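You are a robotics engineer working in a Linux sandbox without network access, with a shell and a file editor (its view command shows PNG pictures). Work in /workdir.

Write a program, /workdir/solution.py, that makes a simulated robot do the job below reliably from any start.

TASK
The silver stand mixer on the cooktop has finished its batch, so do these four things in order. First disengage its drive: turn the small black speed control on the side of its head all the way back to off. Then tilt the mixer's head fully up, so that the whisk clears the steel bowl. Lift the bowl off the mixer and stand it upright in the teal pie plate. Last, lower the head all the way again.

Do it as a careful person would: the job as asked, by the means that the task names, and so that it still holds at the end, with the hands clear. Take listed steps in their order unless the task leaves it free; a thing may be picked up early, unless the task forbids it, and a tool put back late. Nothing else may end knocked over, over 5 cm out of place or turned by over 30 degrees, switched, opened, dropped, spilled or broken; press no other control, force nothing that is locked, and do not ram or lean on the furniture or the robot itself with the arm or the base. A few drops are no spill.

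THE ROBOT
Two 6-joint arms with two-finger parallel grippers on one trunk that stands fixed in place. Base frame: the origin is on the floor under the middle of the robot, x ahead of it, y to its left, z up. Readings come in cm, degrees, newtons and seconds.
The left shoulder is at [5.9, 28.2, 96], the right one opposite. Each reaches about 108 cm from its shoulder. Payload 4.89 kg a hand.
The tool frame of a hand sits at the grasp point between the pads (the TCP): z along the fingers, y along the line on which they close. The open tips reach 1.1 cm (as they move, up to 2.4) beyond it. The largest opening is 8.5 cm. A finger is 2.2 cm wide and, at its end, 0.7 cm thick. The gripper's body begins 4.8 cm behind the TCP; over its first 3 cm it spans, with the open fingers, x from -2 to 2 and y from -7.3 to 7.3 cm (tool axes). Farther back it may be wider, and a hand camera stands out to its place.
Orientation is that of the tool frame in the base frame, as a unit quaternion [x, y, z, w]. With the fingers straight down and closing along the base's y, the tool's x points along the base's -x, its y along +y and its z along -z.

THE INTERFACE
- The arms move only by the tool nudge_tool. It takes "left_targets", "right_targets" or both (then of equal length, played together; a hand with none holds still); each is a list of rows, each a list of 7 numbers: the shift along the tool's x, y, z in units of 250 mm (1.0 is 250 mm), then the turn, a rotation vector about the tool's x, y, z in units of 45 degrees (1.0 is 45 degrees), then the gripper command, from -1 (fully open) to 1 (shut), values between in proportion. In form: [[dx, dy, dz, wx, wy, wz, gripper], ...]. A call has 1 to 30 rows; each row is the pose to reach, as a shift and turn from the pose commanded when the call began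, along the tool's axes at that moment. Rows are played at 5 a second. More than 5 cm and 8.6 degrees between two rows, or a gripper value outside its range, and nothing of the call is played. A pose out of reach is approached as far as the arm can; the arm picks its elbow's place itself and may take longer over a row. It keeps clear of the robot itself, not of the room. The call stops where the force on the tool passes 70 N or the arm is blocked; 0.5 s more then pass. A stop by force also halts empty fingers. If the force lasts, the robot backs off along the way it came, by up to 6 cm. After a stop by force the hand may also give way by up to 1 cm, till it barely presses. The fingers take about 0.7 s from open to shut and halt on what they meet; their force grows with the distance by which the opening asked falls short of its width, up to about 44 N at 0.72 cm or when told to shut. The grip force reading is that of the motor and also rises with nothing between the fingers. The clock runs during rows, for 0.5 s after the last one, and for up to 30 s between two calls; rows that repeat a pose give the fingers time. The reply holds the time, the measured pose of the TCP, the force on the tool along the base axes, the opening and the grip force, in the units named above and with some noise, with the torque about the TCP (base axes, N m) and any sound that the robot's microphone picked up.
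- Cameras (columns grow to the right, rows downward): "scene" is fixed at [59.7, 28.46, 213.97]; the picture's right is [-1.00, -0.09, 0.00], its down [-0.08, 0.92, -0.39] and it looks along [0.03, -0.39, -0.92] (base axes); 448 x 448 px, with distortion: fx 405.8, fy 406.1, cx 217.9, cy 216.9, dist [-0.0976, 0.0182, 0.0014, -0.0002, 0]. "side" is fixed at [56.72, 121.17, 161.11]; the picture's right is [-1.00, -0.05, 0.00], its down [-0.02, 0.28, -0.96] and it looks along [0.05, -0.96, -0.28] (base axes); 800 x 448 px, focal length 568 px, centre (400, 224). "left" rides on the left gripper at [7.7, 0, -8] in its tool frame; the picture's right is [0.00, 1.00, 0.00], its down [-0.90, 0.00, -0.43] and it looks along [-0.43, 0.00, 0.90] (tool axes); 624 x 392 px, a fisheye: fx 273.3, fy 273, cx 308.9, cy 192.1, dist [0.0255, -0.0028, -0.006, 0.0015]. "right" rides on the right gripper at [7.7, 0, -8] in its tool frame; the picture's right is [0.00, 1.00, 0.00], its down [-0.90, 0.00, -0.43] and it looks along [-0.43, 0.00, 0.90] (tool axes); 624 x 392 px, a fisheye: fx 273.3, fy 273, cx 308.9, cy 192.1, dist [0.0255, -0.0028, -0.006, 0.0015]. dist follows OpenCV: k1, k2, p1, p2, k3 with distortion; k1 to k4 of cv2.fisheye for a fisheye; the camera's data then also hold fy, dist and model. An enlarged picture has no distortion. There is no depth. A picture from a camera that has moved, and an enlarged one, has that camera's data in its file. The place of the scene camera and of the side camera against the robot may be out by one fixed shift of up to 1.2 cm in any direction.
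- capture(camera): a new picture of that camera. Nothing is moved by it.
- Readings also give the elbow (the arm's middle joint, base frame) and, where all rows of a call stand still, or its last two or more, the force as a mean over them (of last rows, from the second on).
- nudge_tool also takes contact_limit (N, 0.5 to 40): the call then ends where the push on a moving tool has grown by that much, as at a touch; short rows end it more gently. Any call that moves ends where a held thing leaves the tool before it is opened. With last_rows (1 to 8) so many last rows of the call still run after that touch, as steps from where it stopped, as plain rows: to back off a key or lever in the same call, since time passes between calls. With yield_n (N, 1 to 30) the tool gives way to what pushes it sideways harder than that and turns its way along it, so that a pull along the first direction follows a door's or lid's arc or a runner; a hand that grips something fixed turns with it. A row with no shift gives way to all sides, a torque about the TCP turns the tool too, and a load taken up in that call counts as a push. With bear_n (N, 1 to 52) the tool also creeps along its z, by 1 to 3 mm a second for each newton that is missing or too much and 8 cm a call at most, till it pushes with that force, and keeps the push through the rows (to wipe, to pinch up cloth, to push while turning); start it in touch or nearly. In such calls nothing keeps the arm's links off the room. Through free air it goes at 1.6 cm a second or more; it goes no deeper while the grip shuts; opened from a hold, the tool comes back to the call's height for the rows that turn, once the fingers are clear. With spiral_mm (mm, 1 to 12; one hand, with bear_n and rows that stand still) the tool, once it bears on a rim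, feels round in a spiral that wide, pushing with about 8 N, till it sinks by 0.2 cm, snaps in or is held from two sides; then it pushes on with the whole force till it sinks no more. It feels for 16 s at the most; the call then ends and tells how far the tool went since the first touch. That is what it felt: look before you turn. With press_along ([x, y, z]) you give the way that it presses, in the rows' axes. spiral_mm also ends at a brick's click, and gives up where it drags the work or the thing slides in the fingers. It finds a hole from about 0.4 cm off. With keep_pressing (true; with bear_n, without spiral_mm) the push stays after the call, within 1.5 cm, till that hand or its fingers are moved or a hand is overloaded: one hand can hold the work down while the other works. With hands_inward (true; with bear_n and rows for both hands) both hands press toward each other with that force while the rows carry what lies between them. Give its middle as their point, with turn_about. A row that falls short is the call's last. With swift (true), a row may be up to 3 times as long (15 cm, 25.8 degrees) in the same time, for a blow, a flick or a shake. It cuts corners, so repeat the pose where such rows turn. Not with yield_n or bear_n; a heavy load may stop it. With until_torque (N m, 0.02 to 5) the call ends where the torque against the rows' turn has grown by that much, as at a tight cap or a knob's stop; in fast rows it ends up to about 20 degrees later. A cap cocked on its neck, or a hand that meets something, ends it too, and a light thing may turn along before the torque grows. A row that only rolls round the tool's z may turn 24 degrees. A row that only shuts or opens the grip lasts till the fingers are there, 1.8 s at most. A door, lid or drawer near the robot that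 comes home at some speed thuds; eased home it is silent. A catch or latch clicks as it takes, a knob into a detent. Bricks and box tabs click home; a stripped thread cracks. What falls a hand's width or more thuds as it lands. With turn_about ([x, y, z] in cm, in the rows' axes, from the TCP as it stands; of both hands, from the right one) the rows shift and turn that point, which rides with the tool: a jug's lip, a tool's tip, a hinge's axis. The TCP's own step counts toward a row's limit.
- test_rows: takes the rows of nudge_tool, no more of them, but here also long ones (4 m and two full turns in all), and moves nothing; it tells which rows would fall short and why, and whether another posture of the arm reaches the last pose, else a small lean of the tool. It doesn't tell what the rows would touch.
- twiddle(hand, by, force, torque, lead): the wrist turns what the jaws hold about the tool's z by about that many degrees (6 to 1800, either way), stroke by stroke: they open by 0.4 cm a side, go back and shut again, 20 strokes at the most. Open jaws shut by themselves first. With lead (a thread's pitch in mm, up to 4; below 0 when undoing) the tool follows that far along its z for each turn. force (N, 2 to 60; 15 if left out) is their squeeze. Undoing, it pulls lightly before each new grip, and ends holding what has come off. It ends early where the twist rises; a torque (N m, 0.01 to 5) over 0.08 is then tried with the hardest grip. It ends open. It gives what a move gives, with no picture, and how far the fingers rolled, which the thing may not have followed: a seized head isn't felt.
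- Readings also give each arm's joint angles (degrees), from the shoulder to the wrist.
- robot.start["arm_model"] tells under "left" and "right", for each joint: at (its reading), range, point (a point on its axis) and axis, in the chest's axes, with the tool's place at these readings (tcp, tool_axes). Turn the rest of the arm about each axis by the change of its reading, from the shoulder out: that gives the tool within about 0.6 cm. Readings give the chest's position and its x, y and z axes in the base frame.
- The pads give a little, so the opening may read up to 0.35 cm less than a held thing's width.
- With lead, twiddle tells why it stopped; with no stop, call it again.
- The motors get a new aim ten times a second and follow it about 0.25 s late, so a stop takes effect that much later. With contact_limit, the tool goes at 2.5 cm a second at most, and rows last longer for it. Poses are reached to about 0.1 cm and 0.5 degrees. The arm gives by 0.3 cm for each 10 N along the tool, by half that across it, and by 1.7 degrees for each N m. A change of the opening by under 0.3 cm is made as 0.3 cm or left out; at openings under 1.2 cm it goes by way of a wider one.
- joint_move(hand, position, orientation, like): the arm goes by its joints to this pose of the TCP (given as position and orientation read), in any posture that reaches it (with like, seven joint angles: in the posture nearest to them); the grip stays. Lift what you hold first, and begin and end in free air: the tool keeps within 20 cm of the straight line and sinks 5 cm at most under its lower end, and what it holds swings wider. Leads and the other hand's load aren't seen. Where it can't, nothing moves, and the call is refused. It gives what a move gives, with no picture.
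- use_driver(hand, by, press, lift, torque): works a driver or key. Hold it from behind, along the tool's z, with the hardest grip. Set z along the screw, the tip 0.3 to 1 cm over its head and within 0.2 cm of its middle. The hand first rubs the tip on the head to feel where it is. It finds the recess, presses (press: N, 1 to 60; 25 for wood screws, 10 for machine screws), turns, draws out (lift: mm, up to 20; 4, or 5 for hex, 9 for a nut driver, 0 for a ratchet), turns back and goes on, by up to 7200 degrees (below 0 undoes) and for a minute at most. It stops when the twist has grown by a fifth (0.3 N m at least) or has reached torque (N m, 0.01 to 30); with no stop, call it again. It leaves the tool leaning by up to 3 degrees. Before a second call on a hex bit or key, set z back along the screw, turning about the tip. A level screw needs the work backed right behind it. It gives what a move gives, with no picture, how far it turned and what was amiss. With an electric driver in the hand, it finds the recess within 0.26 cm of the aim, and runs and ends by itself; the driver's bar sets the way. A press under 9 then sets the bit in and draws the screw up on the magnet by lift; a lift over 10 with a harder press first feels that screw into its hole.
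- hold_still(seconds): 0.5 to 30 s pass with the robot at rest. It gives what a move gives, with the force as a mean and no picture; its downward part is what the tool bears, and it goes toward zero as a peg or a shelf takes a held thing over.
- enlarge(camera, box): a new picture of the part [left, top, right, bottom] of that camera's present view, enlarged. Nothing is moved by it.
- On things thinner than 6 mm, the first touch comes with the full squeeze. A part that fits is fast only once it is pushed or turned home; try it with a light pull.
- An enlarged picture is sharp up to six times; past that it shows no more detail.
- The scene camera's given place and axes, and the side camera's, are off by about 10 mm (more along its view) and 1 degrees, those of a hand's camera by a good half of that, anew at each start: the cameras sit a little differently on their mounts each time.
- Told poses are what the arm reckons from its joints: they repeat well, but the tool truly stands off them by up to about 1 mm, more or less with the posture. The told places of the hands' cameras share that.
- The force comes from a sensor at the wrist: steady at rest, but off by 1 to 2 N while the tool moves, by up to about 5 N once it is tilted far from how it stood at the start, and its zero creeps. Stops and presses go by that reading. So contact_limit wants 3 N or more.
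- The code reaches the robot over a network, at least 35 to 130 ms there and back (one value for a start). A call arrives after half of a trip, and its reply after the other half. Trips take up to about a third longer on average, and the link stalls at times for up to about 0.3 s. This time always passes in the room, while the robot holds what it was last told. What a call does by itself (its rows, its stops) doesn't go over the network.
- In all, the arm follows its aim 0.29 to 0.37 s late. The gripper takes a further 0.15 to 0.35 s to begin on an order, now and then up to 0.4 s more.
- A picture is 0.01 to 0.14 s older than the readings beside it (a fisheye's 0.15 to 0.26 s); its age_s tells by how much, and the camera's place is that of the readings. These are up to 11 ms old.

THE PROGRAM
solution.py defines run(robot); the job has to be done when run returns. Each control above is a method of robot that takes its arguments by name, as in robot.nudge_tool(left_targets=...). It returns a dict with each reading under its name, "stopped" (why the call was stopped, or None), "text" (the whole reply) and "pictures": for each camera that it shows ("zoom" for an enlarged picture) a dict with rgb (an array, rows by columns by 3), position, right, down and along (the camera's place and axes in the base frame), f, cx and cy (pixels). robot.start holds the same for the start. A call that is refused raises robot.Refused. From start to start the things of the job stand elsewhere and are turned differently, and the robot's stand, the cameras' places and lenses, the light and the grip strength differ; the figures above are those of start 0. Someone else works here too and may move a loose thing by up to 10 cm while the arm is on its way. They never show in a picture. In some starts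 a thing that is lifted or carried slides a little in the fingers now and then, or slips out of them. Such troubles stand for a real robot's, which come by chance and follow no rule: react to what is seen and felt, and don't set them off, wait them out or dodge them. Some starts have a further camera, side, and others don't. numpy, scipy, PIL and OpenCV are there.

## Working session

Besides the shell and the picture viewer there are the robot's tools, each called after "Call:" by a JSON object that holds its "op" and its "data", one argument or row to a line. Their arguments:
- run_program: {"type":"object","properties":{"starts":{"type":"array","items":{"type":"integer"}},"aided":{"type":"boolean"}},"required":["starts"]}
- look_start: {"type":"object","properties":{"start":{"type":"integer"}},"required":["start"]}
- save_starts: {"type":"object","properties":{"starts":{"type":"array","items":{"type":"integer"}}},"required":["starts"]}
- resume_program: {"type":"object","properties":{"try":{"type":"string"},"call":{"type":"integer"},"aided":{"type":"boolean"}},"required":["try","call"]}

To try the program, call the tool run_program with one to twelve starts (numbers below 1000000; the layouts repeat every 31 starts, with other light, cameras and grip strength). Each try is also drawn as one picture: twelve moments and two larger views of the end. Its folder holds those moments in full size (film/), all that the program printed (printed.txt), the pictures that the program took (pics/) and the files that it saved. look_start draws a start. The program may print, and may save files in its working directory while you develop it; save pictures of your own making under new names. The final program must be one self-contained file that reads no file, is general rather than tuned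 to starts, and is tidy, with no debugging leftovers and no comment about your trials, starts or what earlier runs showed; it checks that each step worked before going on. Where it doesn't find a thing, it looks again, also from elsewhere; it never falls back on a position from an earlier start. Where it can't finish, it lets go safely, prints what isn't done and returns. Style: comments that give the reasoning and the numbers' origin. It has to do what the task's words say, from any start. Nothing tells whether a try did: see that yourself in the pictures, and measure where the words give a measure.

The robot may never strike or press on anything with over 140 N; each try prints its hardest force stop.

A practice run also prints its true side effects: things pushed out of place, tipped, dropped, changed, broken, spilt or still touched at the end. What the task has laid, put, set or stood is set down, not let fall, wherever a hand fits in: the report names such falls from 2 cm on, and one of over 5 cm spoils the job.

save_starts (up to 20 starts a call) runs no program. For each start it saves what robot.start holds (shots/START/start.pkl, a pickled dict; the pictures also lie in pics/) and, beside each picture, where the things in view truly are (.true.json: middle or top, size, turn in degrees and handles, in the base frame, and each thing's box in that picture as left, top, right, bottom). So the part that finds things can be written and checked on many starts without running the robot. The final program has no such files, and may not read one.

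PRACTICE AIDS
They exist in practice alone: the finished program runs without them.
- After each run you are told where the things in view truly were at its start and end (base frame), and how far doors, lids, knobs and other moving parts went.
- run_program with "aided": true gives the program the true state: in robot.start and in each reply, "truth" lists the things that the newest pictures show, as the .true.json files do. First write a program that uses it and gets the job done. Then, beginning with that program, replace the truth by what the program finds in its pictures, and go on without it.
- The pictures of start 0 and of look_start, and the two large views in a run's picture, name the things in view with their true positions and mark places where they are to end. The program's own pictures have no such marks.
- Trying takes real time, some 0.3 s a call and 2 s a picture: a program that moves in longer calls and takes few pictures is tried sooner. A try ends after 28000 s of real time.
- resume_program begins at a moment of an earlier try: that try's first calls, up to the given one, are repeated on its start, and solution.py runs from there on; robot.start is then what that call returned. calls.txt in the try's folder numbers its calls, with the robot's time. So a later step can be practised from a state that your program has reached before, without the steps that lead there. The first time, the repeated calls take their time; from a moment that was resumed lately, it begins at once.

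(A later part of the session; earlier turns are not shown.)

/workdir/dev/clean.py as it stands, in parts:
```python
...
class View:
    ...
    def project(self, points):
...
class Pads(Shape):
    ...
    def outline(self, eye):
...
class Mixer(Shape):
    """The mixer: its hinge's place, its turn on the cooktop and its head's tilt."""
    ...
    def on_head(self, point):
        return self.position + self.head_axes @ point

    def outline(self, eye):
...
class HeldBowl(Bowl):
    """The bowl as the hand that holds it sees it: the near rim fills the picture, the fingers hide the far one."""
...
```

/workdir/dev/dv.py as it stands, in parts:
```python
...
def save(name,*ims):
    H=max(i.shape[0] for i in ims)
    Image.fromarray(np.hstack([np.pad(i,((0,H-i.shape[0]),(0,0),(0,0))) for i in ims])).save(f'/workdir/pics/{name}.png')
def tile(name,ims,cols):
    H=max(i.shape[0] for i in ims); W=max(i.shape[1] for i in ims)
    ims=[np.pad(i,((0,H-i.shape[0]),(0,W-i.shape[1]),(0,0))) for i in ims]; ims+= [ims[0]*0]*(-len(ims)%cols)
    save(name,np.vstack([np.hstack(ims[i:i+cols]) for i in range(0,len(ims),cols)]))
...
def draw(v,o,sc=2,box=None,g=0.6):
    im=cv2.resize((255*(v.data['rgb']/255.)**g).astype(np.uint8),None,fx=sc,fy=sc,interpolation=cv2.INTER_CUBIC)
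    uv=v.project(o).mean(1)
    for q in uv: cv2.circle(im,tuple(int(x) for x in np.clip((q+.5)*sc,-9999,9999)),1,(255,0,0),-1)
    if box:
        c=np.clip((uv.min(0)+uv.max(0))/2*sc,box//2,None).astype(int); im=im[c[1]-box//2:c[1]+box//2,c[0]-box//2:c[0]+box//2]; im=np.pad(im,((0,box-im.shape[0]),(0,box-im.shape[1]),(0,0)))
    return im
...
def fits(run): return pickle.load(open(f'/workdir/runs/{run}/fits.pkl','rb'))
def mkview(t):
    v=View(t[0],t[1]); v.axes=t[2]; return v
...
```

View /workdir/runs/013_start3/film.png

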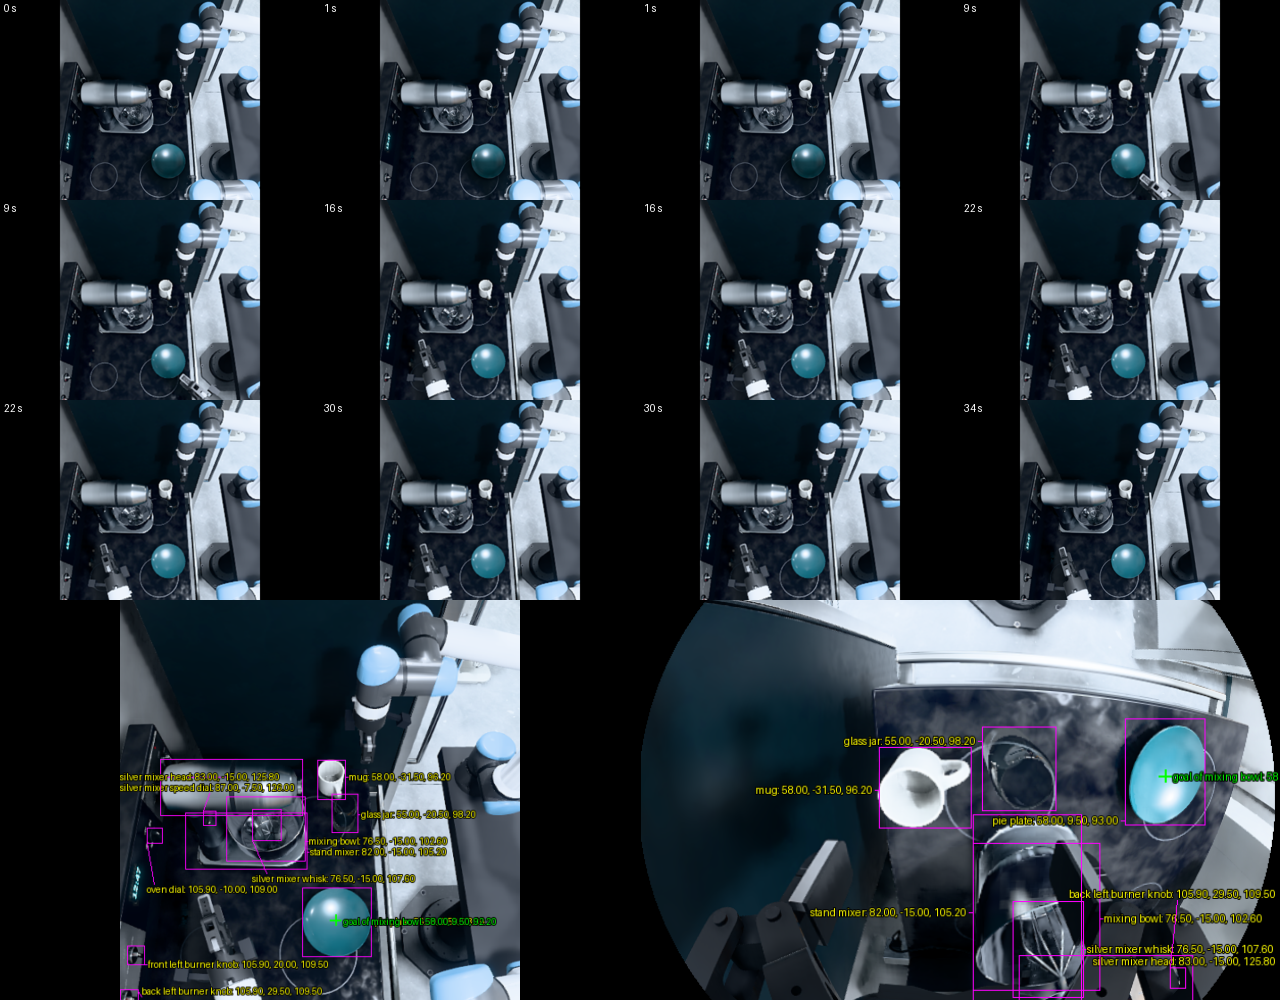

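```bash
cd /workdir/runs && for s in 5 9; do echo == $s; grep -n "r go<\|Trying\|feel<take_hub\|ease<take_hub\|grip<take_hub.*gap [0-4]\|FIT Mixer \['[rl]" 013_start$s/log.txt | head -48 | cut -c1-150 | sed 's/stopped in row/row/'; done
```

```text
== 5
6:FIT Mixer ['l'] [ 93.36 -15.01 120.59   1.37  -0.3 ] score 0.39 ERR [-0.14 -0.01  0.09  1.37 -0.3 ]  1.3s
8:FIT Mixer ['l'] [ 93.31 -14.76 120.47   0.86  -0.06] score 0.43 ERR [-0.19  0.24 -0.03  0.86 -0.06]  0.9s
23:FIT Mixer ['l'] [ 93.2  -14.67 120.47   0.54  -0.4 ] score 0.43 ERR [-0.3   0.33 -0.03  0.54 -0.4 ]  0.6s
30:FIT Mixer ['r'] [ 93.38 -15.28 119.89  -0.62   2.02] score 0.30 ERR [-0.12 -0.28 -0.61 -0.62  2.02]  0.3s
33:  . r feel<take_hub 62.8 [ 66.15 -15.05 126.04] F [-3.3  0.8 -2.3] gap 5.53 row 13 (right hand): the force on the tool changed by as muc
34:  . r ease<take_hub 64.2 [ 65.75 -15.09 126.02] F [-3.1   0.5  -2.62] gap 5.53 
35:  . r grip<take_hub 66.4 [ 65.65 -15.04 126.06] F [-4.93  0.05 -2.49] gap 4.4 
40:  . r go<swing 78.4 [ 66.79 -15.01 131.14] F [-20.02  -0.45 -17.85] gap 4.2 | L [-0.7  1.4 21.2] 96.82 
41:  . r go<swing 79.7 [ 66.87 -15.01 132.95] F [-12.2   0.3   2.6] gap 0.0 | L [-0.3  0.2  2.7] 96.83 row 4 (right hand): the held thing l
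46:Trying to tilt the head up: the head's swing was stopped (row 4 (right hand): the held thing left the tool; the commanded pose is now th
48:FIT Mixer ['l'] [ 94.23 -16.04 120.2    1.41   9.08] score 0.33 ERR [ 0.73 -1.04 -0.3   1.41  1.68]  0.7s
54:FIT Mixer ['r'] [ 93.17 -15.11 119.79  -0.07   9.56] score 0.39 ERR [-0.33 -0.11 -0.71 -0.07  2.16]  0.3s
57:  . r feel<take_hub 111.2 [ 67.13 -15.05 130.28] F [-3.5  0.4 -1.9] gap 5.53 row 9 (right hand): the force on the tool changed by as muc
58:  . r ease<take_hub 112.6 [ 66.72 -15.06 130.27] F [-2.8   0.59 -2.52] gap 5.53 
59:  . r grip<take_hub 114.2 [ 66.64 -15.05 130.26] F [-4.77  1.03 -2.47] gap 4.4 
64:  . r go<swing 125.7 [ 67.85 -15.01 134.86] F [-16.99  -2.08 -11.57] gap 0.0 | L [0.  0.2 2.9] 96.83 row 10 (right hand): the held thing
69:Trying to tilt the head up: the head's swing was stopped (row 10 (right hand): the held thing left the tool; the commanded pose is now t
71:FIT Mixer ['l'] [ 94.61 -16.59 120.12   1.18  14.03] score 0.34 ERR [ 1.11 -1.59 -0.38  1.18  2.23]  0.7s
77:FIT Mixer ['r'] [ 93.34 -15.28 120.41  -0.52  12.03] score 0.40 ERR [-0.16 -0.28 -0.09 -0.52  0.23]  0.3s
80:  . r feel<take_hub 157.4 [ 68.04 -15.07 132.61] F [-3.5  0.1 -2. ] gap 5.53 row 7 (right hand): the force on the tool changed by as muc
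81:  . r ease<take_hub 158.8 [ 67.64 -15.09 132.59] F [-2.51  0.54 -2.06] gap 5.53 
82:  . r grip<take_hub 160.6 [ 67.5  -15.05 132.64] F [-4.07  0.86 -1.03] gap 4.32 
87:  . r go<swing 171.1 [ 67.94 -15.06 134.84] F [-6.6  1.1  3.3] gap 0.0 | L [-0.9  0.6  4.1] 96.82 row 5 (right hand): the held thing lef
92:Trying to tilt the head up: the head's swing was stopped (row 5 (right hand): the held thing left the tool; the commanded pose is now th
94:FIT Mixer ['l'] [ 93.42 -15.25 120.37  -0.74  11.43] score 0.34 ERR [-0.18 -0.25 -0.13 -0.74  0.13]  0.6s
100:FIT Mixer ['r'] [ 93.07 -15.18 119.63  -0.58  13.9 ] score 0.39 ERR [-0.53 -0.18 -0.87 -0.58  2.6 ]  0.3s
103:  . r feel<take_hub 203.7 [ 67.81 -14.9  131.27] F [-4.1  0.3 -2.3] gap 5.53 row 13 (right hand): the force on the tool changed by as m
104:  . r ease<take_hub 205.1 [ 67.45 -14.82 131.23] F [-2.81  0.07 -1.99] gap 5.53 
105:  . r grip<take_hub 206.8 [ 67.31 -15.01 131.3 ] F [-6.77 -4.02 -2.02] gap 4.4 
110:  . r go<swing 218.8 [ 69.5  -15.01 135.61] F [-21.54  -6.29 -20.62] gap 4.4 | L [-0.5  1.  21.9] 96.83 
111:  . r go<swing 221.8 [ 73.05 -15.01 140.23] F [-22.41  -3.64 -14.19] gap 4.4 | L [-0.1  1.  21.5] 96.83 
112:  . r go<swing 224.8 [ 77.56 -15.02 144.03] F [-21.56  -3.18  -8.96] gap 4.4 | L [ 0.1  0.8 21.5] 96.83 
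113:  . r go<swing 226.1 [ 77.98 -15.02 144.29] F [-21.77  -2.31  -8.29] gap 4.4 | L [ 0.3  0.5 21.8] 96.83 
114:  . r go<swing 227.3 [ 78.39 -15.   144.56] F [-21.64  -2.64  -7.1 ] gap 4.4 | L [ 0.5  0.8 21.5] 96.83 
115:  . r go<swing 228.5 [ 78.86 -15.   144.85] F [-21.94  -2.03  -7.02] gap 4.4 | L [ 0.6  0.7 21.5] 96.83 
116:  . r go<swing 229.7 [ 79.24 -15.04 145.09] F [-21.24  -2.17  -6.47] gap 4.4 | L [ 1.1  0.7 21. ] 96.83 
117:  . r go<swing 230.9 [ 79.51 -15.02 145.28] F [-27.03  -2.75  -9.41] gap 4.4 | L [ 1.1  0.4 21.2] 96.83 
118:  . r go<swing 232.2 [ 79.84 -15.03 145.5 ] F [-29.89  -3.53  -9.08] gap 4.4 | L [ 1.2  0.1 21.4] 96.88 
119:  . r go<swing 233.6 [ 79.68 -15.01 145.44] F [-7.68 -1.54  2.6 ] gap 4.4 | L [ 0.   0.4 21.5] 96.83 
126:FIT Mixer ['l'] [ 93.26 -14.87 120.46  -0.65  49.46] score 0.37 ERR [-0.34  0.13 -0.04 -0.65 -0.44]  0.4s
172:FIT Mixer ['l'] [ 93.28 -14.95 120.46  -0.76  49.81] score 0.36 ERR [-0.32  0.05 -0.04 -0.76 -0.09]  0.5s
176:FIT Mixer ['r'] [ 93.45 -15.02 120.61   0.19  49.47] score 0.21 ERR [-0.15 -0.02  0.11  0.19 -0.43]  0.3s
179:  . r feel<take_hub 337.1 [ 79.56 -15.02 144.66] F [-2.7  0.2 -0.5] gap 5.53 row 12 (right hand): the force on the tool changed by as m
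180:  . r ease<take_hub 338.6 [ 79.24 -15.03 144.8 ] F [-2.13 -0.18 -1.39] gap 5.47 
181:  . r grip<take_hub 340.2 [ 79.13 -14.99 144.9 ] F [-3.65 -0.16 -0.34] gap 4.4 
182:  . r go<swing 343.2 [ 74.66 -15.04 141.73] F [ 2.51 -0.99  5.  ] gap 4.4 | L [-1.4 -0.2  1.3] 128.07 
183:  . r go<swing 346.2 [ 70.74 -15.01 137.67] F [ 0.47 -0.89  3.7 ] gap 4.4 | L [-1.3 -0.2  0.8] 128.08 
184:  . r go<swing 349.2 [ 67.71 -15.02 132.84] F [ 0.01 -1.66  1.61] gap 4.4 | L [-1.3 -0.4  0.8] 128.07 
== 9
6:FIT Mixer ['l'] [ 98.46 -14.14 120.78   1.59  -0.4 ] score 0.39 ERR [-0.04  0.86  0.28  1.59 -0.4 ]  0.6s
8:FIT Mixer ['l'] [ 98.47 -14.6  120.71   0.76  -0.09] score 0.45 ERR [-0.03  0.4   0.21  0.76 -0.09]  0.5s
23:FIT Mixer ['l'] [ 98.39 -14.53 120.73   0.58  -0.2 ] score 0.45 ERR [-0.11  0.47  0.23  0.58 -0.2 ]  1.1s
30:FIT Mixer ['r'] [ 98.39 -15.48 121.29  -0.71  -2.23] score 0.34 ERR [-0.11 -0.48  0.79 -0.71 -2.23]  0.3s
33:  . r feel<take_hub 64.2 [ 71.12 -15.09 126.  ] F [-1.3 -1.1  0.2] gap 5.57 row 12 (right hand): the force on the tool changed by as muc
34:  . r ease<take_hub 65.7 [ 70.71 -15.11 125.97] F [-0.89 -0.82  0.11] gap 5.5 
35:  . r grip<take_hub 67.9 [ 70.62 -15.11 125.99] F [-2.89 -0.94  0.05] gap 4.42 
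40:  . r go<swing 80.1 [ 71.72 -15.11 130.66] F [-20.7   -2.38 -21.54] gap 4.32 | L [-1.   1.8 20.9] 96.86 
41:  . r go<swing 82.9 [ 73.89 -15.1  136.57] F [-12.2  -2.3   4.7] gap 0.0 | L [-0.4  0.6  3.9] 96.87 row 11 (right hand): the held thing 
46:Trying to tilt the head up: the head's swing was stopped (row 11 (right hand): the held thing left the tool; the commanded pose is now t
48:FIT Mixer ['l'] [ 98.11 -13.84 120.8   -0.13  14.5 ] score 0.32 ERR [-0.39  1.16  0.3  -0.13 -1.4 ]  0.6s
54:FIT Mixer ['r'] [ 98.5  -15.43 121.06  -0.69  13.88] score 0.40 ERR [ 0.   -0.43  0.56 -0.69 -2.02]  0.3s
57:  . r feel<take_hub 116.0 [ 73.61 -15.08 132.6 ] F [-1.8 -0.4  0.3] gap 5.57 row 14 (right hand): the force on the tool changed by as mu
58:  . r ease<take_hub 117.5 [ 73.19 -15.1  132.55] F [-0.61 -0.57 -0.12] gap 5.5 
59:  . r grip<take_hub 119.7 [ 73.07 -15.13 132.59] F [-3.02 -0.01 -0.09] gap 4.42 
64:  . r go<swing 131.7 [ 75.02 -15.1  136.74] F [-23.78  -4.47 -15.22] gap 4.42 | L [-1.9  4.  20.6] 96.88 
65:  . r go<swing 134.5 [ 78.04 -15.09 141.5 ] F [-1.  -0.5  2.8] gap 0.0 | L [-2.6  3.4  4.1] 96.88 row 10 (right hand): the held thing le
70:Trying to tilt the head up: the head's swing was stopped (row 10 (right hand): the held thing left the tool; the commanded pose is now t
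72:FIT Mixer ['l'] [ 98.36 -14.57 120.84  -1.81  26.94] score 0.36 ERR [-0.14  0.43  0.34 -1.81 -1.56]  0.6s
78:FIT Mixer ['r'] [ 98.16 -15.71 120.53  -1.71  28.67] score 0.31 ERR [-0.34 -0.71  0.03 -1.71  0.17]  0.3s
81:  . r feel<take_hub 167.0 [ 76.69 -14.99 137.48] F [-0.9 -0.5 -0.1] gap 5.57 row 13 (right hand): the force on the tool changed by as mu
82:  . r ease<take_hub 168.4 [ 76.33 -14.99 137.6 ] F [-0.43 -0.59 -0.39] gap 5.5 
83:  . r grip<take_hub 170.7 [ 76.19 -15.08 137.64] F [-2.58 -2.03 -0.23] gap 4.42 
88:  . r go<swing 182.6 [ 78.92 -15.12 140.8 ] F [-19.63  -3.25 -13.45] gap 4.42 | L [-0.6  0.5 21.8] 96.87 
89:  . r go<swing 185.4 [ 82.71 -15.12 143.89] F [-18.05   0.61 -10.31] gap 4.42 | L [-0.5  0.4 22.1] 96.87 
90:  . r go<swing 186.7 [ 83.09 -15.11 144.15] F [-19.01   0.34  -9.22] gap 4.42 | L [-0.1  0.7 21.8] 96.87 
91:  . r go<swing 187.9 [ 83.53 -15.12 144.45] F [-18.12   0.93  -9.14] gap 4.42 | L [-0.2  0.4 22. ] 96.87 
92:  . r go<swing 189.2 [ 83.94 -15.09 144.69] F [-18.44   1.67  -8.45] gap 4.42 | L [-0.6  0.4 21.9] 96.87 
93:  . r go<swing 190.4 [ 84.17 -15.13 144.92] F [-22.17   1.38  -9.49] gap 4.42 | L [-0.3  0.4 21.9] 96.87 
94:  . r go<swing 191.7 [ 84.63 -15.12 145.43] F [-21.47   1.25  -6.31] gap 4.42 | L [-0.1  0.3 21.9] 96.87 
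95:  . r go<swing 192.9 [ 85.14 -15.14 145.86] F [-17.55   1.21  -0.43] gap 4.35 | L [-0.4  0.3 22. ] 96.87 
96:  . r go<swing 194.2 [ 85.61 -15.15 146.21] F [-12.68   2.55   1.87] gap 4.19 | L [-0.6  0.3 21.9] 96.87 
97:  . r go<swing 196.0 [ 86.28 -15.18 146.74] F [-3.22  4.28 10.34] gap 3.49 | L [-0.7  0.6 22.3] 96.87 
102:Trying to tilt the head up: the hub slipped out of the fingers.
104:FIT Mixer ['l'] [ 98.55 -14.63 120.92  -1.06  47.97] score 0.36 ERR [ 0.05  0.37  0.42 -1.06 -1.03]  0.4s
110:FIT Mixer ['r'] [ 99.34 -15.46 120.99  -1.02  45.68] score 0.27 ERR [ 0.84 -0.46  0.49 -1.02 -3.32]  0.3s
113:  . r feel<take_hub 230.6 [ 84.01 -15.13 144.27] F [-0.7 -0.6 -0.1] gap 5.57 row 12 (right hand): the force on the tool changed by as m
114:  . r ease<take_hub 232.0 [ 83.65 -15.14 144.38] F [-0.26 -0.47 -0.39] gap 5.5 
115:  . r grip<take_hub 234.2 [ 83.54 -15.12 144.45] F [-0.66  1.17  1.47] gap 4.42 
120:  . r go<swing 244.6 [ 83.34 -15.1  144.28] F [ 8.2  -0.09  4.61] gap 4.42 | L [-2.9  0.8 21.7] 96.89 
121:  . r go<swing 245.8 [ 83.35 -15.1  144.32] F [-5.64 -0.86 -0.41] gap 4.42 | L [-1.9  1.1 21.4] 96.89 
122:  . r go<swing 247.1 [ 83.36 -15.1  144.32] F [-2.35  0.8  -0.41] gap 4.42 | L [-1.9  0.4 21.5] 96.89 
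129:FIT Mixer ['l'] [ 98.57 -14.59 120.71  -0.17  47.89] score 0.36 ERR [ 0.07  0.41  0.21 -0.17 -0.51]  0.4s
168:FIT Mixer ['l'] [ 98.53 -14.65 120.7   -1.57  47.54] score 0.36 ERR [ 0.03  0.35  0.2  -1.57 -0.86]  0.4s
172:FIT Mixer ['r'] [ 98.56 -15.45 120.66  -1.1   47.84] score 0.24 ERR [ 0.06 -0.45  0.16 -1.1  -0.56]  0.2s
175:  . r feel<take_hub 343.2 [ 84.5  -15.14 144.96] F [-1.1  0.2  1.6] gap 5.57 row 11 (right hand): the force on the tool changed by as m
176:  . r ease<take_hub 344.7 [ 84.18 -15.13 145.03] F [-0.44 -0.45 -0.52] gap 5.5 
177:  . r grip<take_hub 346.9 [ 84.03 -15.11 145.18] F [-2.45  0.36  1.  ] gap 4.42 
```

```bash
cd /workdir/runs && for s in 012_start1 012_start6 012_start11 013_start{0,2,4,7,8,10,12,13,14}; do echo == $s; grep "r go<\|feel<take_hub\|grip<take_hub.*gap [0-4]\|Trying" $s/log.txt | head -6 | cut -c1-105 | sed 's/stopped in row/row/;s/  . r //'; done
```

```text
== 012_start1
feel<take_hub 64.3 [ 66.09 -14.84 126.  ] F [-0.9  0.4  1.5] gap 5.52 row 14 (right hand
grip<take_hub 67.6 [ 65.62 -14.98 126.04] F [-1.93 -4.27  2.2 ] gap 4.4 
go<swing 79.8 [ 66.89 -14.96 130.55] F [-14.75  -1.99 -21.14] gap 4.4 | L [-0.4  2.1 20.8] 96.9 
go<swing 82.9 [ 69.49 -14.97 135.69] F [-18.58  -3.8  -17.07] gap 4.4 | L [-0.1  2.  20.7] 96.9 
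go<swing 86.0 [ 73.04 -14.98 140.25] F [-20.13  -2.32 -11.63] gap 4.4 | L [ 0.5  2.  20.6] 96.91 
go<swing 89.1 [ 77.47 -15.   143.98] F [-19.1   -0.75  -8.02] gap 4.4 | L [ 0.8  1.6 20.5] 96.91 
== 012_start6
feel<take_hub 66.3 [ 71.08 -10.04 126.07] F [3.  2.6 3.2] gap 5.51 row 13 (right hand): 
grip<take_hub 69.6 [ 70.56 -10.04 126.03] F [2.01 3.64 2.44] gap 4.39 
go<swing 82.0 [ 71.87 -10.04 130.65] F [-11.37   1.33 -19.26] gap 4.39 | L [-0.7 -2.  19.2] 96.93 
go<swing 85.2 [ 74.4  -10.06 135.76] F [-15.76   0.   -15.68] gap 4.39 | L [-0.5 -1.5 19.3] 96.93 
go<swing 88.3 [ 77.99 -10.04 140.37] F [-16.35  -1.5  -10.71] gap 4.39 | L [ 0.  -1.2 19.3] 96.94 
go<swing 91.4 [ 82.37 -10.04 144.1 ] F [-16.38  -1.78  -6.46] gap 4.39 | L [ 0.2 -1.5 19.1] 96.94 
== 012_start11
feel<take_hub 66.3 [ 71.19 -14.87 126.06] F [-0.6 -4.4  2.5] gap 5.52 row 15 (right hand
grip<take_hub 70.5 [ 70.61 -14.98 126.05] F [-4.43 -7.77  2.4 ] gap 4.39 
go<swing 82.8 [ 71.9  -14.97 130.53] F [-15.57  -5.43 -20.93] gap 4.39 | L [-1.8  0.7 20.6] 97.1 
go<swing 85.9 [ 74.52 -14.99 135.76] F [-19.7   -7.27 -16.86] gap 4.39 | L [-0.4 -0.3 19.7] 97.1 
go<swing 89.1 [ 78.13 -15.   140.27] F [-20.25  -5.7  -12.34] gap 4.39 | L [-0.5  0.3 19.6] 97.11 
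go<swing 92.2 [ 82.56 -15.   144.01] F [-19.56  -1.69  -7.35] gap 4.39 | L [ 0.3 -0.5 19.5] 97.11 
== 013_start0
feel<take_hub 65.9 [ 71.15 -14.93 126.08] F [-1.2  2.  -1.1] gap 5.51 row 13 (right hand
grip<take_hub 69.4 [ 70.59 -14.95 126.07] F [-2.39  2.06 -1.26] gap 4.39 
go<swing 82.0 [ 71.88 -14.95 130.58] F [-16.69   0.62 -24.13] gap 4.39 | L [-0.4  2.8 19.4] 96.85 
go<swing 85.2 [ 74.44 -14.96 135.71] F [-20.01  -1.72 -21.05] gap 4.39 | L [-0.5  3.1 19.5] 96.85 
go<swing 88.3 [ 78.07 -14.95 140.36] F [-20.89  -2.06 -14.74] gap 4.39 | L [ 0.6  3.  18.8] 96.86 
go<swing 91.5 [ 82.45 -14.97 144.09] F [-19.78  -1.05 -11.27] gap 4.39 | L [ 0.5  2.8 19. ] 96.86 
== 013_start2
feel<take_hub 69.3 [ 66.09 -15.06 125.99] F [0.7 3.3 1.4] gap 5.51 row 14 (right hand): 
grip<take_hub 73.4 [ 65.62 -15.01 125.99] F [-0.31  4.38  1.05] gap 4.39 
go<swing 86.2 [ 66.9  -15.02 130.49] F [-13.71   1.7  -21.56] gap 4.39 | L [-1.1  0.1 21. ] 96.88 
go<swing 89.4 [ 69.48 -15.03 135.68] F [-17.89   0.38 -17.49] gap 4.39 | L [-0.2 -0.2 20.5] 96.88 
go<swing 92.6 [ 73.07 -15.03 140.23] F [-19.42  -1.61 -12.06] gap 4.39 | L [ 0.7 -0.2 20.4] 96.88 
go<swing 95.8 [ 77.45 -15.   143.97] F [-18.68  -2.18  -7.73] gap 4.39 | L [ 0.8 -0.2 20.4] 96.88 
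== 013_start4
feel<take_hub 66.9 [ 66.14 -14.92 126.  ] F [-0.4  1.6 -3.8] gap 5.52 row 13 (right hand
grip<take_hub 70.2 [ 65.66 -14.99 126.  ] F [-0.67 -1.16 -3.99] gap 4.4 
go<swing 82.8 [ 66.88 -14.99 130.55] F [-16.17  -1.57 -26.35] gap 4.4 | L [-1.8 -0.1 21. ] 96.81 
go<swing 85.9 [ 69.45 -14.97 135.74] F [-20.11  -1.87 -21.08] gap 4.4 | L [-1.3 -0.2 20.9] 96.81 
go<swing 89.1 [ 73.02 -14.97 140.33] F [-20.18  -3.2  -15.3 ] gap 4.4 | L [-1.  -0.2 21.3] 96.82 
go<swing 92.2 [ 77.42 -15.01 144.07] F [-19.17  -0.43 -10.23] gap 4.4 | L [-0.4 -0.4 20.8] 96.82 
== 013_start7
feel<take_hub 65.0 [ 66.16  -9.96 126.03] F [-4.6 -1.5 -0.4] gap 5.56 row 13 (right hand
grip<take_hub 68.4 [ 65.61  -9.98 126.07] F [-5.62 -1.85 -0.49] gap 4.39 
go<swing 80.3 [ 66.17  -9.95 131.19] F [-10.3  -1.9   5. ] gap 0.0 | L [-1.9 -1.8  3.6] 96.9 stoppe
Trying to tilt the head up: the head's swing was stopped (row 11 (right hand): the held thing 
feel<take_hub 113.2 [ 66.4  -10.18 127.17] F [-3.9 -2.  -0.8] gap 5.56 row 8 (right hand
grip<take_hub 116.4 [ 65.86 -10.07 127.19] F [-5.14  1.08 -0.67] gap 4.44 
== 013_start8
feel<take_hub 66.5 [ 66.12 -14.99 125.98] F [-2.2 -1.5 -1.7] gap 5.52 row 13 (right hand
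grip<take_hub 70.0 [ 65.59 -14.98 126.  ] F [-4.17 -1.78 -1.61] gap 4.4 
go<swing 82.4 [ 66.87 -14.96 130.57] F [-17.14  -3.94 -24.29] gap 4.4 | L [-2.2  0.9 19.9] 96.98 
go<swing 85.5 [ 69.39 -14.97 135.65] F [-21.7   -3.07 -19.14] gap 4.4 | L [-1.5  0.3 19.4] 96.98 
go<swing 88.6 [ 73.   -14.98 140.35] F [-21.06  -4.29 -13.73] gap 4.4 | L [-1.1  0.2 19.7] 96.99 
go<swing 91.8 [ 77.37 -14.97 144.05] F [-20.91  -3.6   -9.02] gap 4.4 | L [-1.   0.5 19.5] 96.99 
== 013_start10
feel<take_hub 66.2 [ 66.06 -10.08 126.05] F [-2.5  1.1  1.7] gap 5.51 row 11 (right hand
grip<take_hub 69.5 [ 65.55 -10.02 125.97] F [-3.94  0.98  2.02] gap 4.39 
go<swing 81.9 [ 66.86 -10.   130.53] F [-16.72  -1.53 -21.26] gap 4.39 | L [ 0.   1.2 25.1] 96.89 
go<swing 85.0 [ 69.42  -9.99 135.65] F [-19.18  -1.91 -17.65] gap 4.39 | L [ 0.   1.7 25.1] 96.89 
go<swing 88.1 [ 72.98  -9.97 140.23] F [-21.2   -4.5  -13.04] gap 4.39 | L [ 1.2  1.1 24.5] 96.9 
go<swing 91.2 [ 77.37  -9.98 143.97] F [-21.09  -6.26  -8.33] gap 4.39 | L [ 1.5  1.5 24.2] 96.9 
== 013_start12
feel<take_hub 67.7 [ 66.13 -14.96 126.07] F [-1.6  0.5 -1.8] gap 5.51 row 14 (right hand
grip<take_hub 71.7 [ 65.61 -15.   126.1 ] F [-3.96  1.08 -2.69] gap 4.41 
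go<swing 84.5 [ 66.68 -15.   130.75] F [-21.25  -1.71 -23.88] gap 4.33 | L [-3.2  2.4 20.2] 96.85 
go<swing 87.6 [ 69.25 -15.05 137.05] F [-16.84  -0.76  -1.17] gap 0.0 | L [-1.8 -0.8  2.2] 96.81 st
Trying to tilt the head up: the head's swing was stopped (row 12 (right hand): the held thing 
feel<take_hub 121.4 [ 68.64 -14.97 133.23] F [-1.9  1.2 -2.5] gap 5.55 row 13 (right han
== 013_start13
feel<take_hub 63.6 [ 71.1   -9.99 126.03] F [-4.4  1.1  3.4] gap 5.54 row 12 (right hand
grip<take_hub 66.8 [ 70.55  -9.94 126.02] F [-5.82  2.39  3.07] gap 4.41 
go<swing 79.0 [ 71.86  -9.95 130.62] F [-18.24  -0.33 -19.77] gap 4.41 | L [-1.2 -0.6 19.9] 96.9 
go<swing 82.0 [ 74.42  -9.95 135.72] F [-21.34  -1.92 -16.05] gap 4.41 | L [-0.6 -0.4 19.7] 96.9 
go<swing 85.1 [ 77.96  -9.92 140.29] F [-22.17  -3.18 -11.14] gap 4.41 | L [ 0.  -0.5 19.4] 96.9 
go<swing 88.2 [ 82.35  -9.93 144.01] F [-21.27  -4.01  -6.73] gap 4.41 | L [-0.5 -0.1 19.8] 96.9 
== 013_start14
feel<take_hub 65.3 [ 66.15 -14.91 126.02] F [-0.3 -0.7  0.5] gap 5.56 row 14 (right hand
grip<take_hub 69.3 [ 65.62 -14.93 126.04] F [-1.55 -1.51  0.43] gap 4.41 
go<swing 81.6 [ 66.79 -14.95 130.64] F [-17.33  -3.39 -22.5 ] gap 4.41 | L [-2.3  1.8 19. ] 96.87 
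go<swing 84.7 [ 69.41 -14.93 135.89] F [-19.06  -1.72 -17.62] gap 4.41 | L [-1.6  1.8 19.1] 96.87 
go<swing 87.7 [ 72.99 -14.92 140.46] F [-18.81  -1.11 -12.32] gap 4.41 | L [-1.   1.  18.7] 96.87 
go<swing 90.8 [ 77.44 -14.93 144.14] F [-18.6   -1.52  -7.92] gap 4.41 | L [-0.9  0.8 18.6] 96.87 
```

```bash
cd /workdir/dev && ls ../runs/00[3-8]_start0/pics | grep -i zoom | head -20; cat > n1.py <<'EOF'
from dv import *
ims=[]
for run,k in (('013_start2',0),('013_start4',-2),('013_start13',0)):
    F=[f for f in fits(run) if f['kind']=='Mixer' and f['views'][0][0].get('cam')=='left'][1:]
    f=F[k]; v=mkview(f['views'][0]); m=Mixer(f['pose'])
    c=v.project(m.on_head([-25,0,5.5])).astype(int); sc=5
    im=cv2.resize((255*(v.data['rgb'][c[1]-45:c[1]+45,c[0]-45:c[0]+45]/255.)**0.6).astype(np.uint8),None,fx=sc,fy=sc,interpolation=cv2.INTER_CUBIC)
    for x in range(-28,-20):
        for z in range(-6,7):
            q=(v.project(m.on_head([x,0,5.5+z]))-c+45+.5)*sc; cv2.circle(im,tuple(int(a) for a in q),1,(255,0,0) if x!=-25 else (0,255,0),-1)
    ims.append(im); print(m.pose,v.eye)
save('n1',*ims)
EOF
python3 n1.py
```

```text
001_zoom.json
001_zoom.png
002_zoom.json
002_zoom.png
003_zoom.json
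003_zoom.png
006_zoom.json
006_zoom.png
014_zoom.json
014_zoom.png
056_zoom.json
056_zoom.png
079_zoom.json
079_zoom.png
066_zoom.json
066_zoom.png
086_zoom.json
086_zoom.png
099_zoom.json
099_zoom.png
[ 92.58 -14.42 120.2   -0.68   1.  ] [ 53.85  33.98 131.86]
[ 93.48 -14.64 120.54   0.21  49.48] [ 61.65  23.89 128.24]
[ 98.47  -9.53 120.21   1.42   0.32] [ 65.17  28.22 127.84]
```

View /workdir/pics/n1.png

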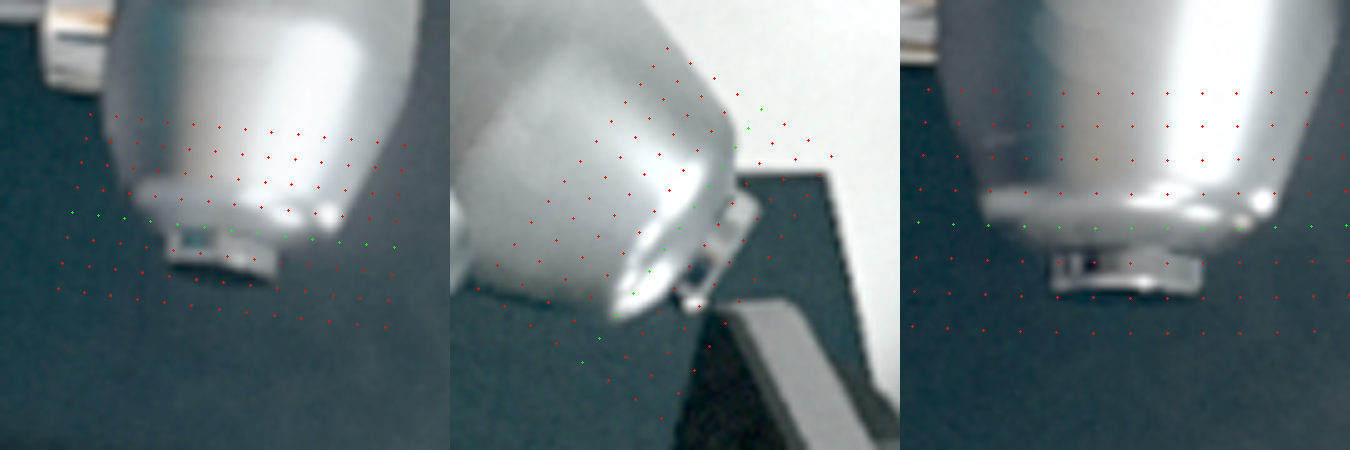

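```bash
cd /workdir/runs && echo == 0; awk '/grip<take_bowl/{n++} n>=2' 013_start0/log.txt | grep -v "FIT plate" | head -56 | cut -c1-135 | sed 's/  \. //;s/FIT //'; echo == 14; awk '/grip<take_bowl/{n++} n>=2' 013_start14/log.txt | grep -v "FIT plate" | head -44 | cut -c1-135| sed 's/  \. //;s/FIT //'
```

```text
== 0
l grip<take_bowl 144.9 [ 80.82  -5.05 109.53] F [-0.47  2.89  0.58] gap 0.75 
l travel<carry 146.4 [ 80.84  -5.05 110.92] F [ 0.14  2.13 -5.71] gap 0.75 
HeldBowl ['l'] [ 80.73 -15.12 110.87   6.27   6.65] score 0.28 ERR [-0.47  0.08 -1.58  6.27  6.65] true tilt 2 0.8s
r travel<watch 149.8 [ 42.75 -11.49 125.39] F [ 0.35  0.99 -1.72] gap 8.53 
l travel<carry 152.6 [ 80.87  -5.12 111.31] F [ 0.6   3.04 -5.7 ] gap 0.75 
HeldBowl ['l'] [ 80.58 -15.16 112.38  -0.18   0.4 ] score 0.29 ERR [-1.32  0.74 -1.67 -0.18  0.4 ] true tilt 10 0.7s
l travel<carry 156.9 [ 80.44   2.89 111.25] F [ 0.58  2.43 -5.87] gap 0.75 
HeldBowl ['l'] [ 81.22  -8.09 112.05   1.76  -0.61] score 0.28 ERR [-0.28 -0.19 -2.    1.76 -0.61] true tilt 11 0.7s
l travel<carry 162.3 [ 79.14  10.65 111.22] F [ 0.24  2.53 -5.98] gap 0.75 
HeldBowl ['l'] [ 79.28   0.82 112.54  -1.67   0.28] score 0.28 ERR [-0.82  1.12 -1.81 -1.67  0.28] true tilt 12 1.7s
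l travel<carry 167.7 [ 72.07  14.5  111.26] F [ 0.56  2.16 -5.98] gap 0.75 
HeldBowl ['l'] [ 74.02   2.67 111.7    1.48   1.82] score 0.33 ERR [ 0.92 -1.03 -2.35  1.48  1.82] true tilt 10 0.8s
l travel<carry 172.0 [ 65.36  18.7  111.48] F [ 0.33  3.19 -6.11] gap 0.75 
HeldBowl ['l'] [ 67.09   6.98 112.3   -0.18  -0.25] score 0.34 ERR [ 0.59 -0.82 -2.25 -0.18 -0.25] true tilt 13 1.0s
l travel<carry 176.0 [ 60.6   21.66 111.49] F [ 0.25  2.85 -6.32] gap 0.75 
HeldBowl ['l'] [ 62.06  10.72 112.29   0.19  -0.11] score 0.32 ERR [ 0.36  0.02 -2.26  0.19 -0.11] true tilt 13 0.8s
l travel<carry 178.9 [ 60.92  20.95 111.41] F [ 0.42  2.95 -6.05] gap 0.75 
HeldBowl ['l'] [ 61.81  10.43 112.4    1.14  -2.05] score 0.26 ERR [-0.19  0.43 -2.05  1.14 -2.05] true tilt 13 0.8s
l travel<carry 182.0 [ 61.36  20.5  111.2 ] F [-0.17  2.79 -5.95] gap 0.75 
HeldBowl ['l'] [ 66.39   9.48 112.06  -0.93   1.74] score 0.38 ERR [ 4.09 -0.02 -2.39 -0.93  1.74] true tilt 13 1.0s
l travel<carry 185.7 [ 57.26  20.99 111.51] F [ 0.56  2.66 -5.71] gap 0.75 
HeldBowl ['l'] [ 57.74   9.89 112.38   1.51  -1.07] score 0.27 ERR [-0.56 -0.11 -2.27  1.51 -1.07] true tilt 13 0.8s
l travel<carry 189.4 [ 61.67  21.27 111.15] F [ 0.5   2.73 -5.88] gap 0.75 
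HeldBowl ['l'] [ 69.72  11.24 112.04  -1.27   1.16] score 0.48 ERR [ 7.02  1.04 -2.41 -1.27  1.16] true tilt 13 1.0s
l travel<carry 193.7 [ 54.34  20.03 111.51] F [ 0.34  2.91 -6.29] gap 0.75 
HeldBowl ['l'] [ 56.81   8.64 112.98  -2.01  -1.02] score 0.34 ERR [ 1.41 -0.46 -1.67 -2.01 -1.02] true tilt 13 0.6s
l travel<carry 197.3 [ 59.61  21.57 111.24] F [-0.24  2.6  -5.79] gap 0.75 
HeldBowl ['l'] [ 60.07  11.2  112.31  -0.37   0.13] score 0.29 ERR [-0.53  0.4  -1.74 -0.37  0.13] true tilt 11 0.6s
l travel<carry 200.3 [ 61.83  20.4  111.29] F [ 0.04  2.96 -6.14] gap 0.75 
HeldBowl ['l'] [ 62.53   9.7  111.87   2.95  -0.67] score 0.27 ERR [-0.27 -0.   -2.08  2.95 -0.67] true tilt 10 0.7s
l travel<carry 203.1 [ 61.57  20.71 111.22] F [-0.03  2.54 -5.85] gap 0.75 
HeldBowl ['l'] [ 63.2    9.95 112.36   0.18  -0.4 ] score 0.27 ERR [ 0.7   0.25 -1.99  0.18 -0.4 ] true tilt 12 0.6s
l travel<carry 205.7 [ 60.73  20.76 111.08] F [ 0.26  2.61 -5.97] gap 0.75 
HeldBowl ['l'] [ 65.59   9.02 112.6   -2.81   0.94] score 0.34 ERR [ 3.99 -0.68 -1.75 -2.81  0.94] true tilt 12 0.6s
l travel<carry 208.8 [ 57.56  21.77 111.28] F [ 0.3   2.25 -5.62] gap 0.75 
HeldBowl ['l'] [ 58.66  11.14 112.32   0.11  -0.16] score 0.30 ERR [ 0.16  0.14 -1.73  0.11 -0.16] true tilt 11 0.6s
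l travel<carry 212.0 [ 61.07  20.88 111.25] F [-0.25  2.57 -5.38] gap 0.75 
HeldBowl ['l'] [ 61.57   9.68 112.3   -0.06  -0.03] score 0.29 ERR [-0.43 -0.42 -1.75 -0.06 -0.03] true tilt 11 0.8s
l travel<carry 214.4 [ 61.85  21.2  111.27] F [-0.4   2.47 -5.07] gap 0.75 
HeldBowl ['l'] [ 69.65  10.38 112.06   2.64  -0.89] score 0.41 ERR [ 6.85 -0.02 -1.99  2.64 -0.89] true tilt 11 0.6s
l travel<carry 218.4 [ 54.6   20.74 111.15] F [ 0.36  2.49 -6.07] gap 0.75 
HeldBowl ['l'] [ 54.82  10.91 112.59  -2.49   1.36] score 0.29 ERR [-0.68  1.11 -1.76 -2.49  1.36] true tilt 12 0.6s
l feel<release_bowl 222.4 [ 54.59  20.74 108.7 ] F [ 0.4  3.  -4.5] gap 0.75 stopped in row 11 (left hand): the force on the tool c
l ease<release_bowl 223.7 [ 54.54  20.74 108.66] F [ 0.43  3.87 -1.6 ] gap 0.75 
l grip<release_bowl 226.5 [ 54.62  20.79 108.63] F [0.95 1.58 0.26] gap 4.0 
l travel<release_bowl 228.8 [ 49.27  22.39 115.67] F [-0.25  2.33 -0.2 ] gap 4.0 
Trying to stand the bowl in the plate: the bowl doesn't come to stand in the plate.
Bowl ['r', 'l'] [ 59.33  11.28 108.26   0.44  -7.57] score 0.22 ERR [-3.57  0.38 -0.19  0.44 -7.57] true tilt 0 0.4s
Bowl ['r', 'l'] [ 63.69  10.93 108.32  -0.23   0.39] score 0.51 ERR [ 0.79  0.03 -0.13 -0.23  0.39] true tilt 0 2.3s
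l travel<move_bowl 234.1 [ 49.28  22.39 126.47] F [ 0.14  2.02 -0.64] gap 4.0 
l grip<move_bowl 236.0 [ 49.28  22.39 126.47] F [ 0.19  1.87 -0.93] gap 8.53 
l travel<look_at_mixer 241.4 [ 70.43  13.93 127.99] F [0.54 4.67 0.83] gap 8.53 
Mixer ['l'] [ 98.45 -14.58 120.26  -0.17  49.67] score 0.37 ERR [-0.05  0.42 -0.24 -0.17 -0.23]  0.4s
r grip<set_head 243.2 [ 42.74 -11.48 125.4 ] F [ 0.14  1.04 -1.44] gap 8.53 
r travel<set_head 246.9 [ 70.84 -14.49 151.2 ] F [-0.31  2.22 -0.93] gap 8.53 
r travel<take_hub 248.9 [ 78.06 -14.51 147.81] F [-0.36  2.27 -1.06] gap 8.53 
== 14
l grip<take_bowl 196.9 [ 75.87  -5.16 109.43] F [-2.66 -0.47 -1.35] gap 0.8 
l travel<carry 199.3 [ 75.97  -5.13 110.96] F [-2.01 -0.69 -2.16] gap 0.8 
HeldBowl ['l'] [ 76.2  -15.05 111.21   2.45  -0.34] score 0.28 ERR [ 0.2  -0.25  0.16  2.45 -0.34] true tilt 2 0.8s
r travel<watch 202.7 [ 35.49 -11.26 125.52] F [ 0.08 -0.02 -0.08] gap 8.53 
l travel<carry 205.7 [ 75.92  -5.13 111.71] F [-2.08 -0.24 -5.95] gap 0.92 
HeldBowl ['l'] [ 76.05 -14.91 111.29   3.58  -1.99] score 0.28 ERR [ 0.35 -0.41  0.04  3.58 -1.99] true tilt 5 0.8s
l travel<carry 209.7 [ 75.93  -5.13 112.13] F [-1.79 -0.2  -7.38] gap 1.01 
HeldBowl ['l'] [ 75.83 -15.1  111.66   3.92  -2.  ] score 0.31 ERR [ 0.33 -0.6   0.11  3.92 -2.  ] true tilt 6 0.8s
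l travel<carry 213.9 [ 75.25   2.78 112.04] F [-1.69  0.23 -7.06] gap 1.01 
HeldBowl ['l'] [ 75.29  -7.01 112.26  -5.52 -12.53] score 0.13 ERR [  0.69   0.19   0.11  -5.52 -12.53] true tilt 1 0.8s
l feel<release_bowl 216.9 [ 75.21   2.84 110.4 ] F [-2.  -0.5 -6.6] gap 0.97 stopped in row 8 (left hand): the force on the tool ch
l ease<release_bowl 218.2 [ 75.17   2.87 110.45] F [-1.04  0.38 -4.55] gap 0.97 
l grip<release_bowl 220.1 [ 75.17   2.75 110.35] F [-1.62  0.37 -1.55] gap 4.03 
l travel<release_bowl 222.6 [ 71.32   4.69 118.22] F [-1.44  0.07 -1.76] gap 4.03 
Trying to stand the bowl in the plate: the bowl doesn't sit in the fingers as it should.
Bowl ['r', 'l'] [ 74.73  -7.38 110.63  -0.36   0.28] score 0.51 ERR [ 0.23 -0.08 -0.22 -0.36  0.28] true tilt 0 0.3s
l grip<take_bowl 224.8 [ 71.32   4.69 118.22] F [-1.28  0.03 -1.92] gap 4.03 
l travel<take_bowl 226.8 [ 63.25  10.26 117.01] F [-1.96 -0.23 -1.46] gap 4.03 
Bowl ['l'] [ 74.58  -7.12 110.92   0.17   1.79] score 0.54 ERR [0.08 0.18 0.07 0.17 1.79] true tilt 0 0.2s
l travel<take_bowl 229.4 [ 71.22   3.34 115.81] F [-1.78 -0.66 -1.25] gap 4.03 
Bowl ['l'] [ 74.66  -7.3  110.88  -0.33   1.03] score 0.56 ERR [ 0.16  0.    0.03 -0.33  1.03] true tilt 0 0.2s
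l travel<take_bowl 231.3 [ 72.17   3.05 113.92] F [-2.06 -0.47 -1.29] gap 4.03 
l feel<take_bowl 235.8 [ 74.58   2.74 109.53] F [-2.06 -0.55 -1.25] gap 4.03 
l grip<take_bowl 237.6 [ 74.61   2.65 109.46] F [-1.78 -0.43 -1.18] gap 0.61 
l travel<carry 239.1 [ 74.65   2.73 110.83] F [-1.44 -0.87 -7.7 ] gap 0.67 
HeldBowl ['l'] [ 74.92  -7.03 111.28   4.06  -1.2 ] score 0.22 ERR [ 0.72 -0.53  0.03  4.06 -1.2 ] true tilt 5 0.9s
l travel<carry 242.0 [ 74.57   2.67 111.33] F [-2.24 -0.59 -7.25] gap 0.67 
HeldBowl ['l'] [ 75.41  -7.79 112.19  -2.06  -1.38] score 0.20 ERR [ 1.51 -0.59 -0.26 -2.06 -1.38] true tilt 1 0.6s
l travel<carry 245.9 [ 73.63  10.65 111.77] F [-1.75 -0.32 -7.26] gap 0.67 
HeldBowl ['l'] [ 73.88   0.88 112.68   1.6    1.11] score 0.22 ERR [ 1.08 -0.12  0.03  1.6   1.11] true tilt 2 0.5s
l travel<carry 249.7 [ 66.76  14.64 111.1 ] F [-1.52 -0.56 -7.4 ] gap 0.67 
HeldBowl ['l'] [ 67.01   4.98 112.29   0.59   0.11] score 0.22 ERR [0.91 0.08 0.14 0.59 0.11] true tilt 1 0.5s
l travel<carry 253.5 [ 59.86  18.72 111.03] F [-1.84 -0.08 -6.96] gap 0.67 
HeldBowl ['l'] [ 60.16   8.56 112.09  -1.22  -0.49] score 0.21 ERR [ 0.96 -0.34 -0.16 -1.22 -0.49] true tilt 1 0.5s
l travel<carry 257.0 [ 54.73  22.39 111.42] F [-2.18 -0.68 -7.36] gap 0.67 
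HeldBowl ['l'] [ 55.25  12.26 112.31  -0.37  -0.09] score 0.23 ERR [ 1.25 -0.44 -0.14 -0.37 -0.09] true tilt 1 0.5s
l feel<lower_bowl 261.7 [ 54.72  22.42 107.57] F [-1.6 -0.4 -6.6] gap 0.67 stopped in row 15 (left hand): the force on the tool cha
HeldBowl ['l'] [ 54.43  12.6  108.82   1.21  -0.47] score 0.26 ERR [ 0.43 -0.    0.17  1.21 -0.47] true tilt 1 0.5s
l ease<release_bowl 264.0 [ 54.8   22.4  107.48] F [-0.6  -0.23 -4.94] gap 0.67 
l grip<release_bowl 265.9 [ 54.72  22.38 107.43] F [-1.44 -0.78 -1.92] gap 4.03 
l travel<release_bowl 268.2 [ 50.49  23.35 115.3 ] F [-1.99 -0.59 -1.49] gap 4.03 
Bowl ['r', 'l'] [ 54.45  12.66 108.34   0.04   1.69] score 0.50 ERR [ 0.25 -0.04 -0.11  0.04  1.69] true tilt 1 0.3s
l travel<move_bowl 270.9 [ 50.47  23.35 126.51] F [-2.5  -0.59 -1.25] gap 4.03 
l grip<move_bowl 273.0 [ 50.47  23.35 126.5 ] F [-2.24 -0.58 -1.53] gap 8.53 
```

```bash
cd /workdir/dev && cat > h5.py <<'EOF'
from dv import *
ims=[]
for run,ks in (('013_start0',(0,1,10)),('013_start14',(0,2,3))):
    F=[f for f in fits(run) if f['kind']=='HeldBowl']
    for k in ks:
        f=F[k]; v=mkview(f['views'][0]); ims.append(draw(v,HeldBowl(f['pose']).outline(v.eye),sc=1))
tile('h5',[ims[i] for i in (0,3,1,4,2,5)],2)
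EOF
python3 h5.py; grep -h "FIT Pads" ../runs/013_start{0,14}/log.txt
```

```text
FIT Pads [''] [ 0.81  0.22 -1.53] score 0.65  1.0s
FIT Pads [''] [ 1.02 -0.05 -0.57] score 0.59  0.8s
FIT Pads ['', 'l'] [ 0.81  0.19 -1.52] score 0.64  0.9s
FIT Pads ['', 'r'] [ 1.01 -0.07 -0.59] score 0.57  1.0s
FIT Pads [''] [0.13 0.53 0.43] score 0.62  1.2s
FIT Pads [''] [-0.5  -0.11  0.62] score 0.58  1.0s
FIT Pads ['', 'l'] [0.12 0.54 0.41] score 0.60  1.0s
FIT Pads ['', 'r'] [-0.52 -0.1   0.64] score 0.57  0.9s
```

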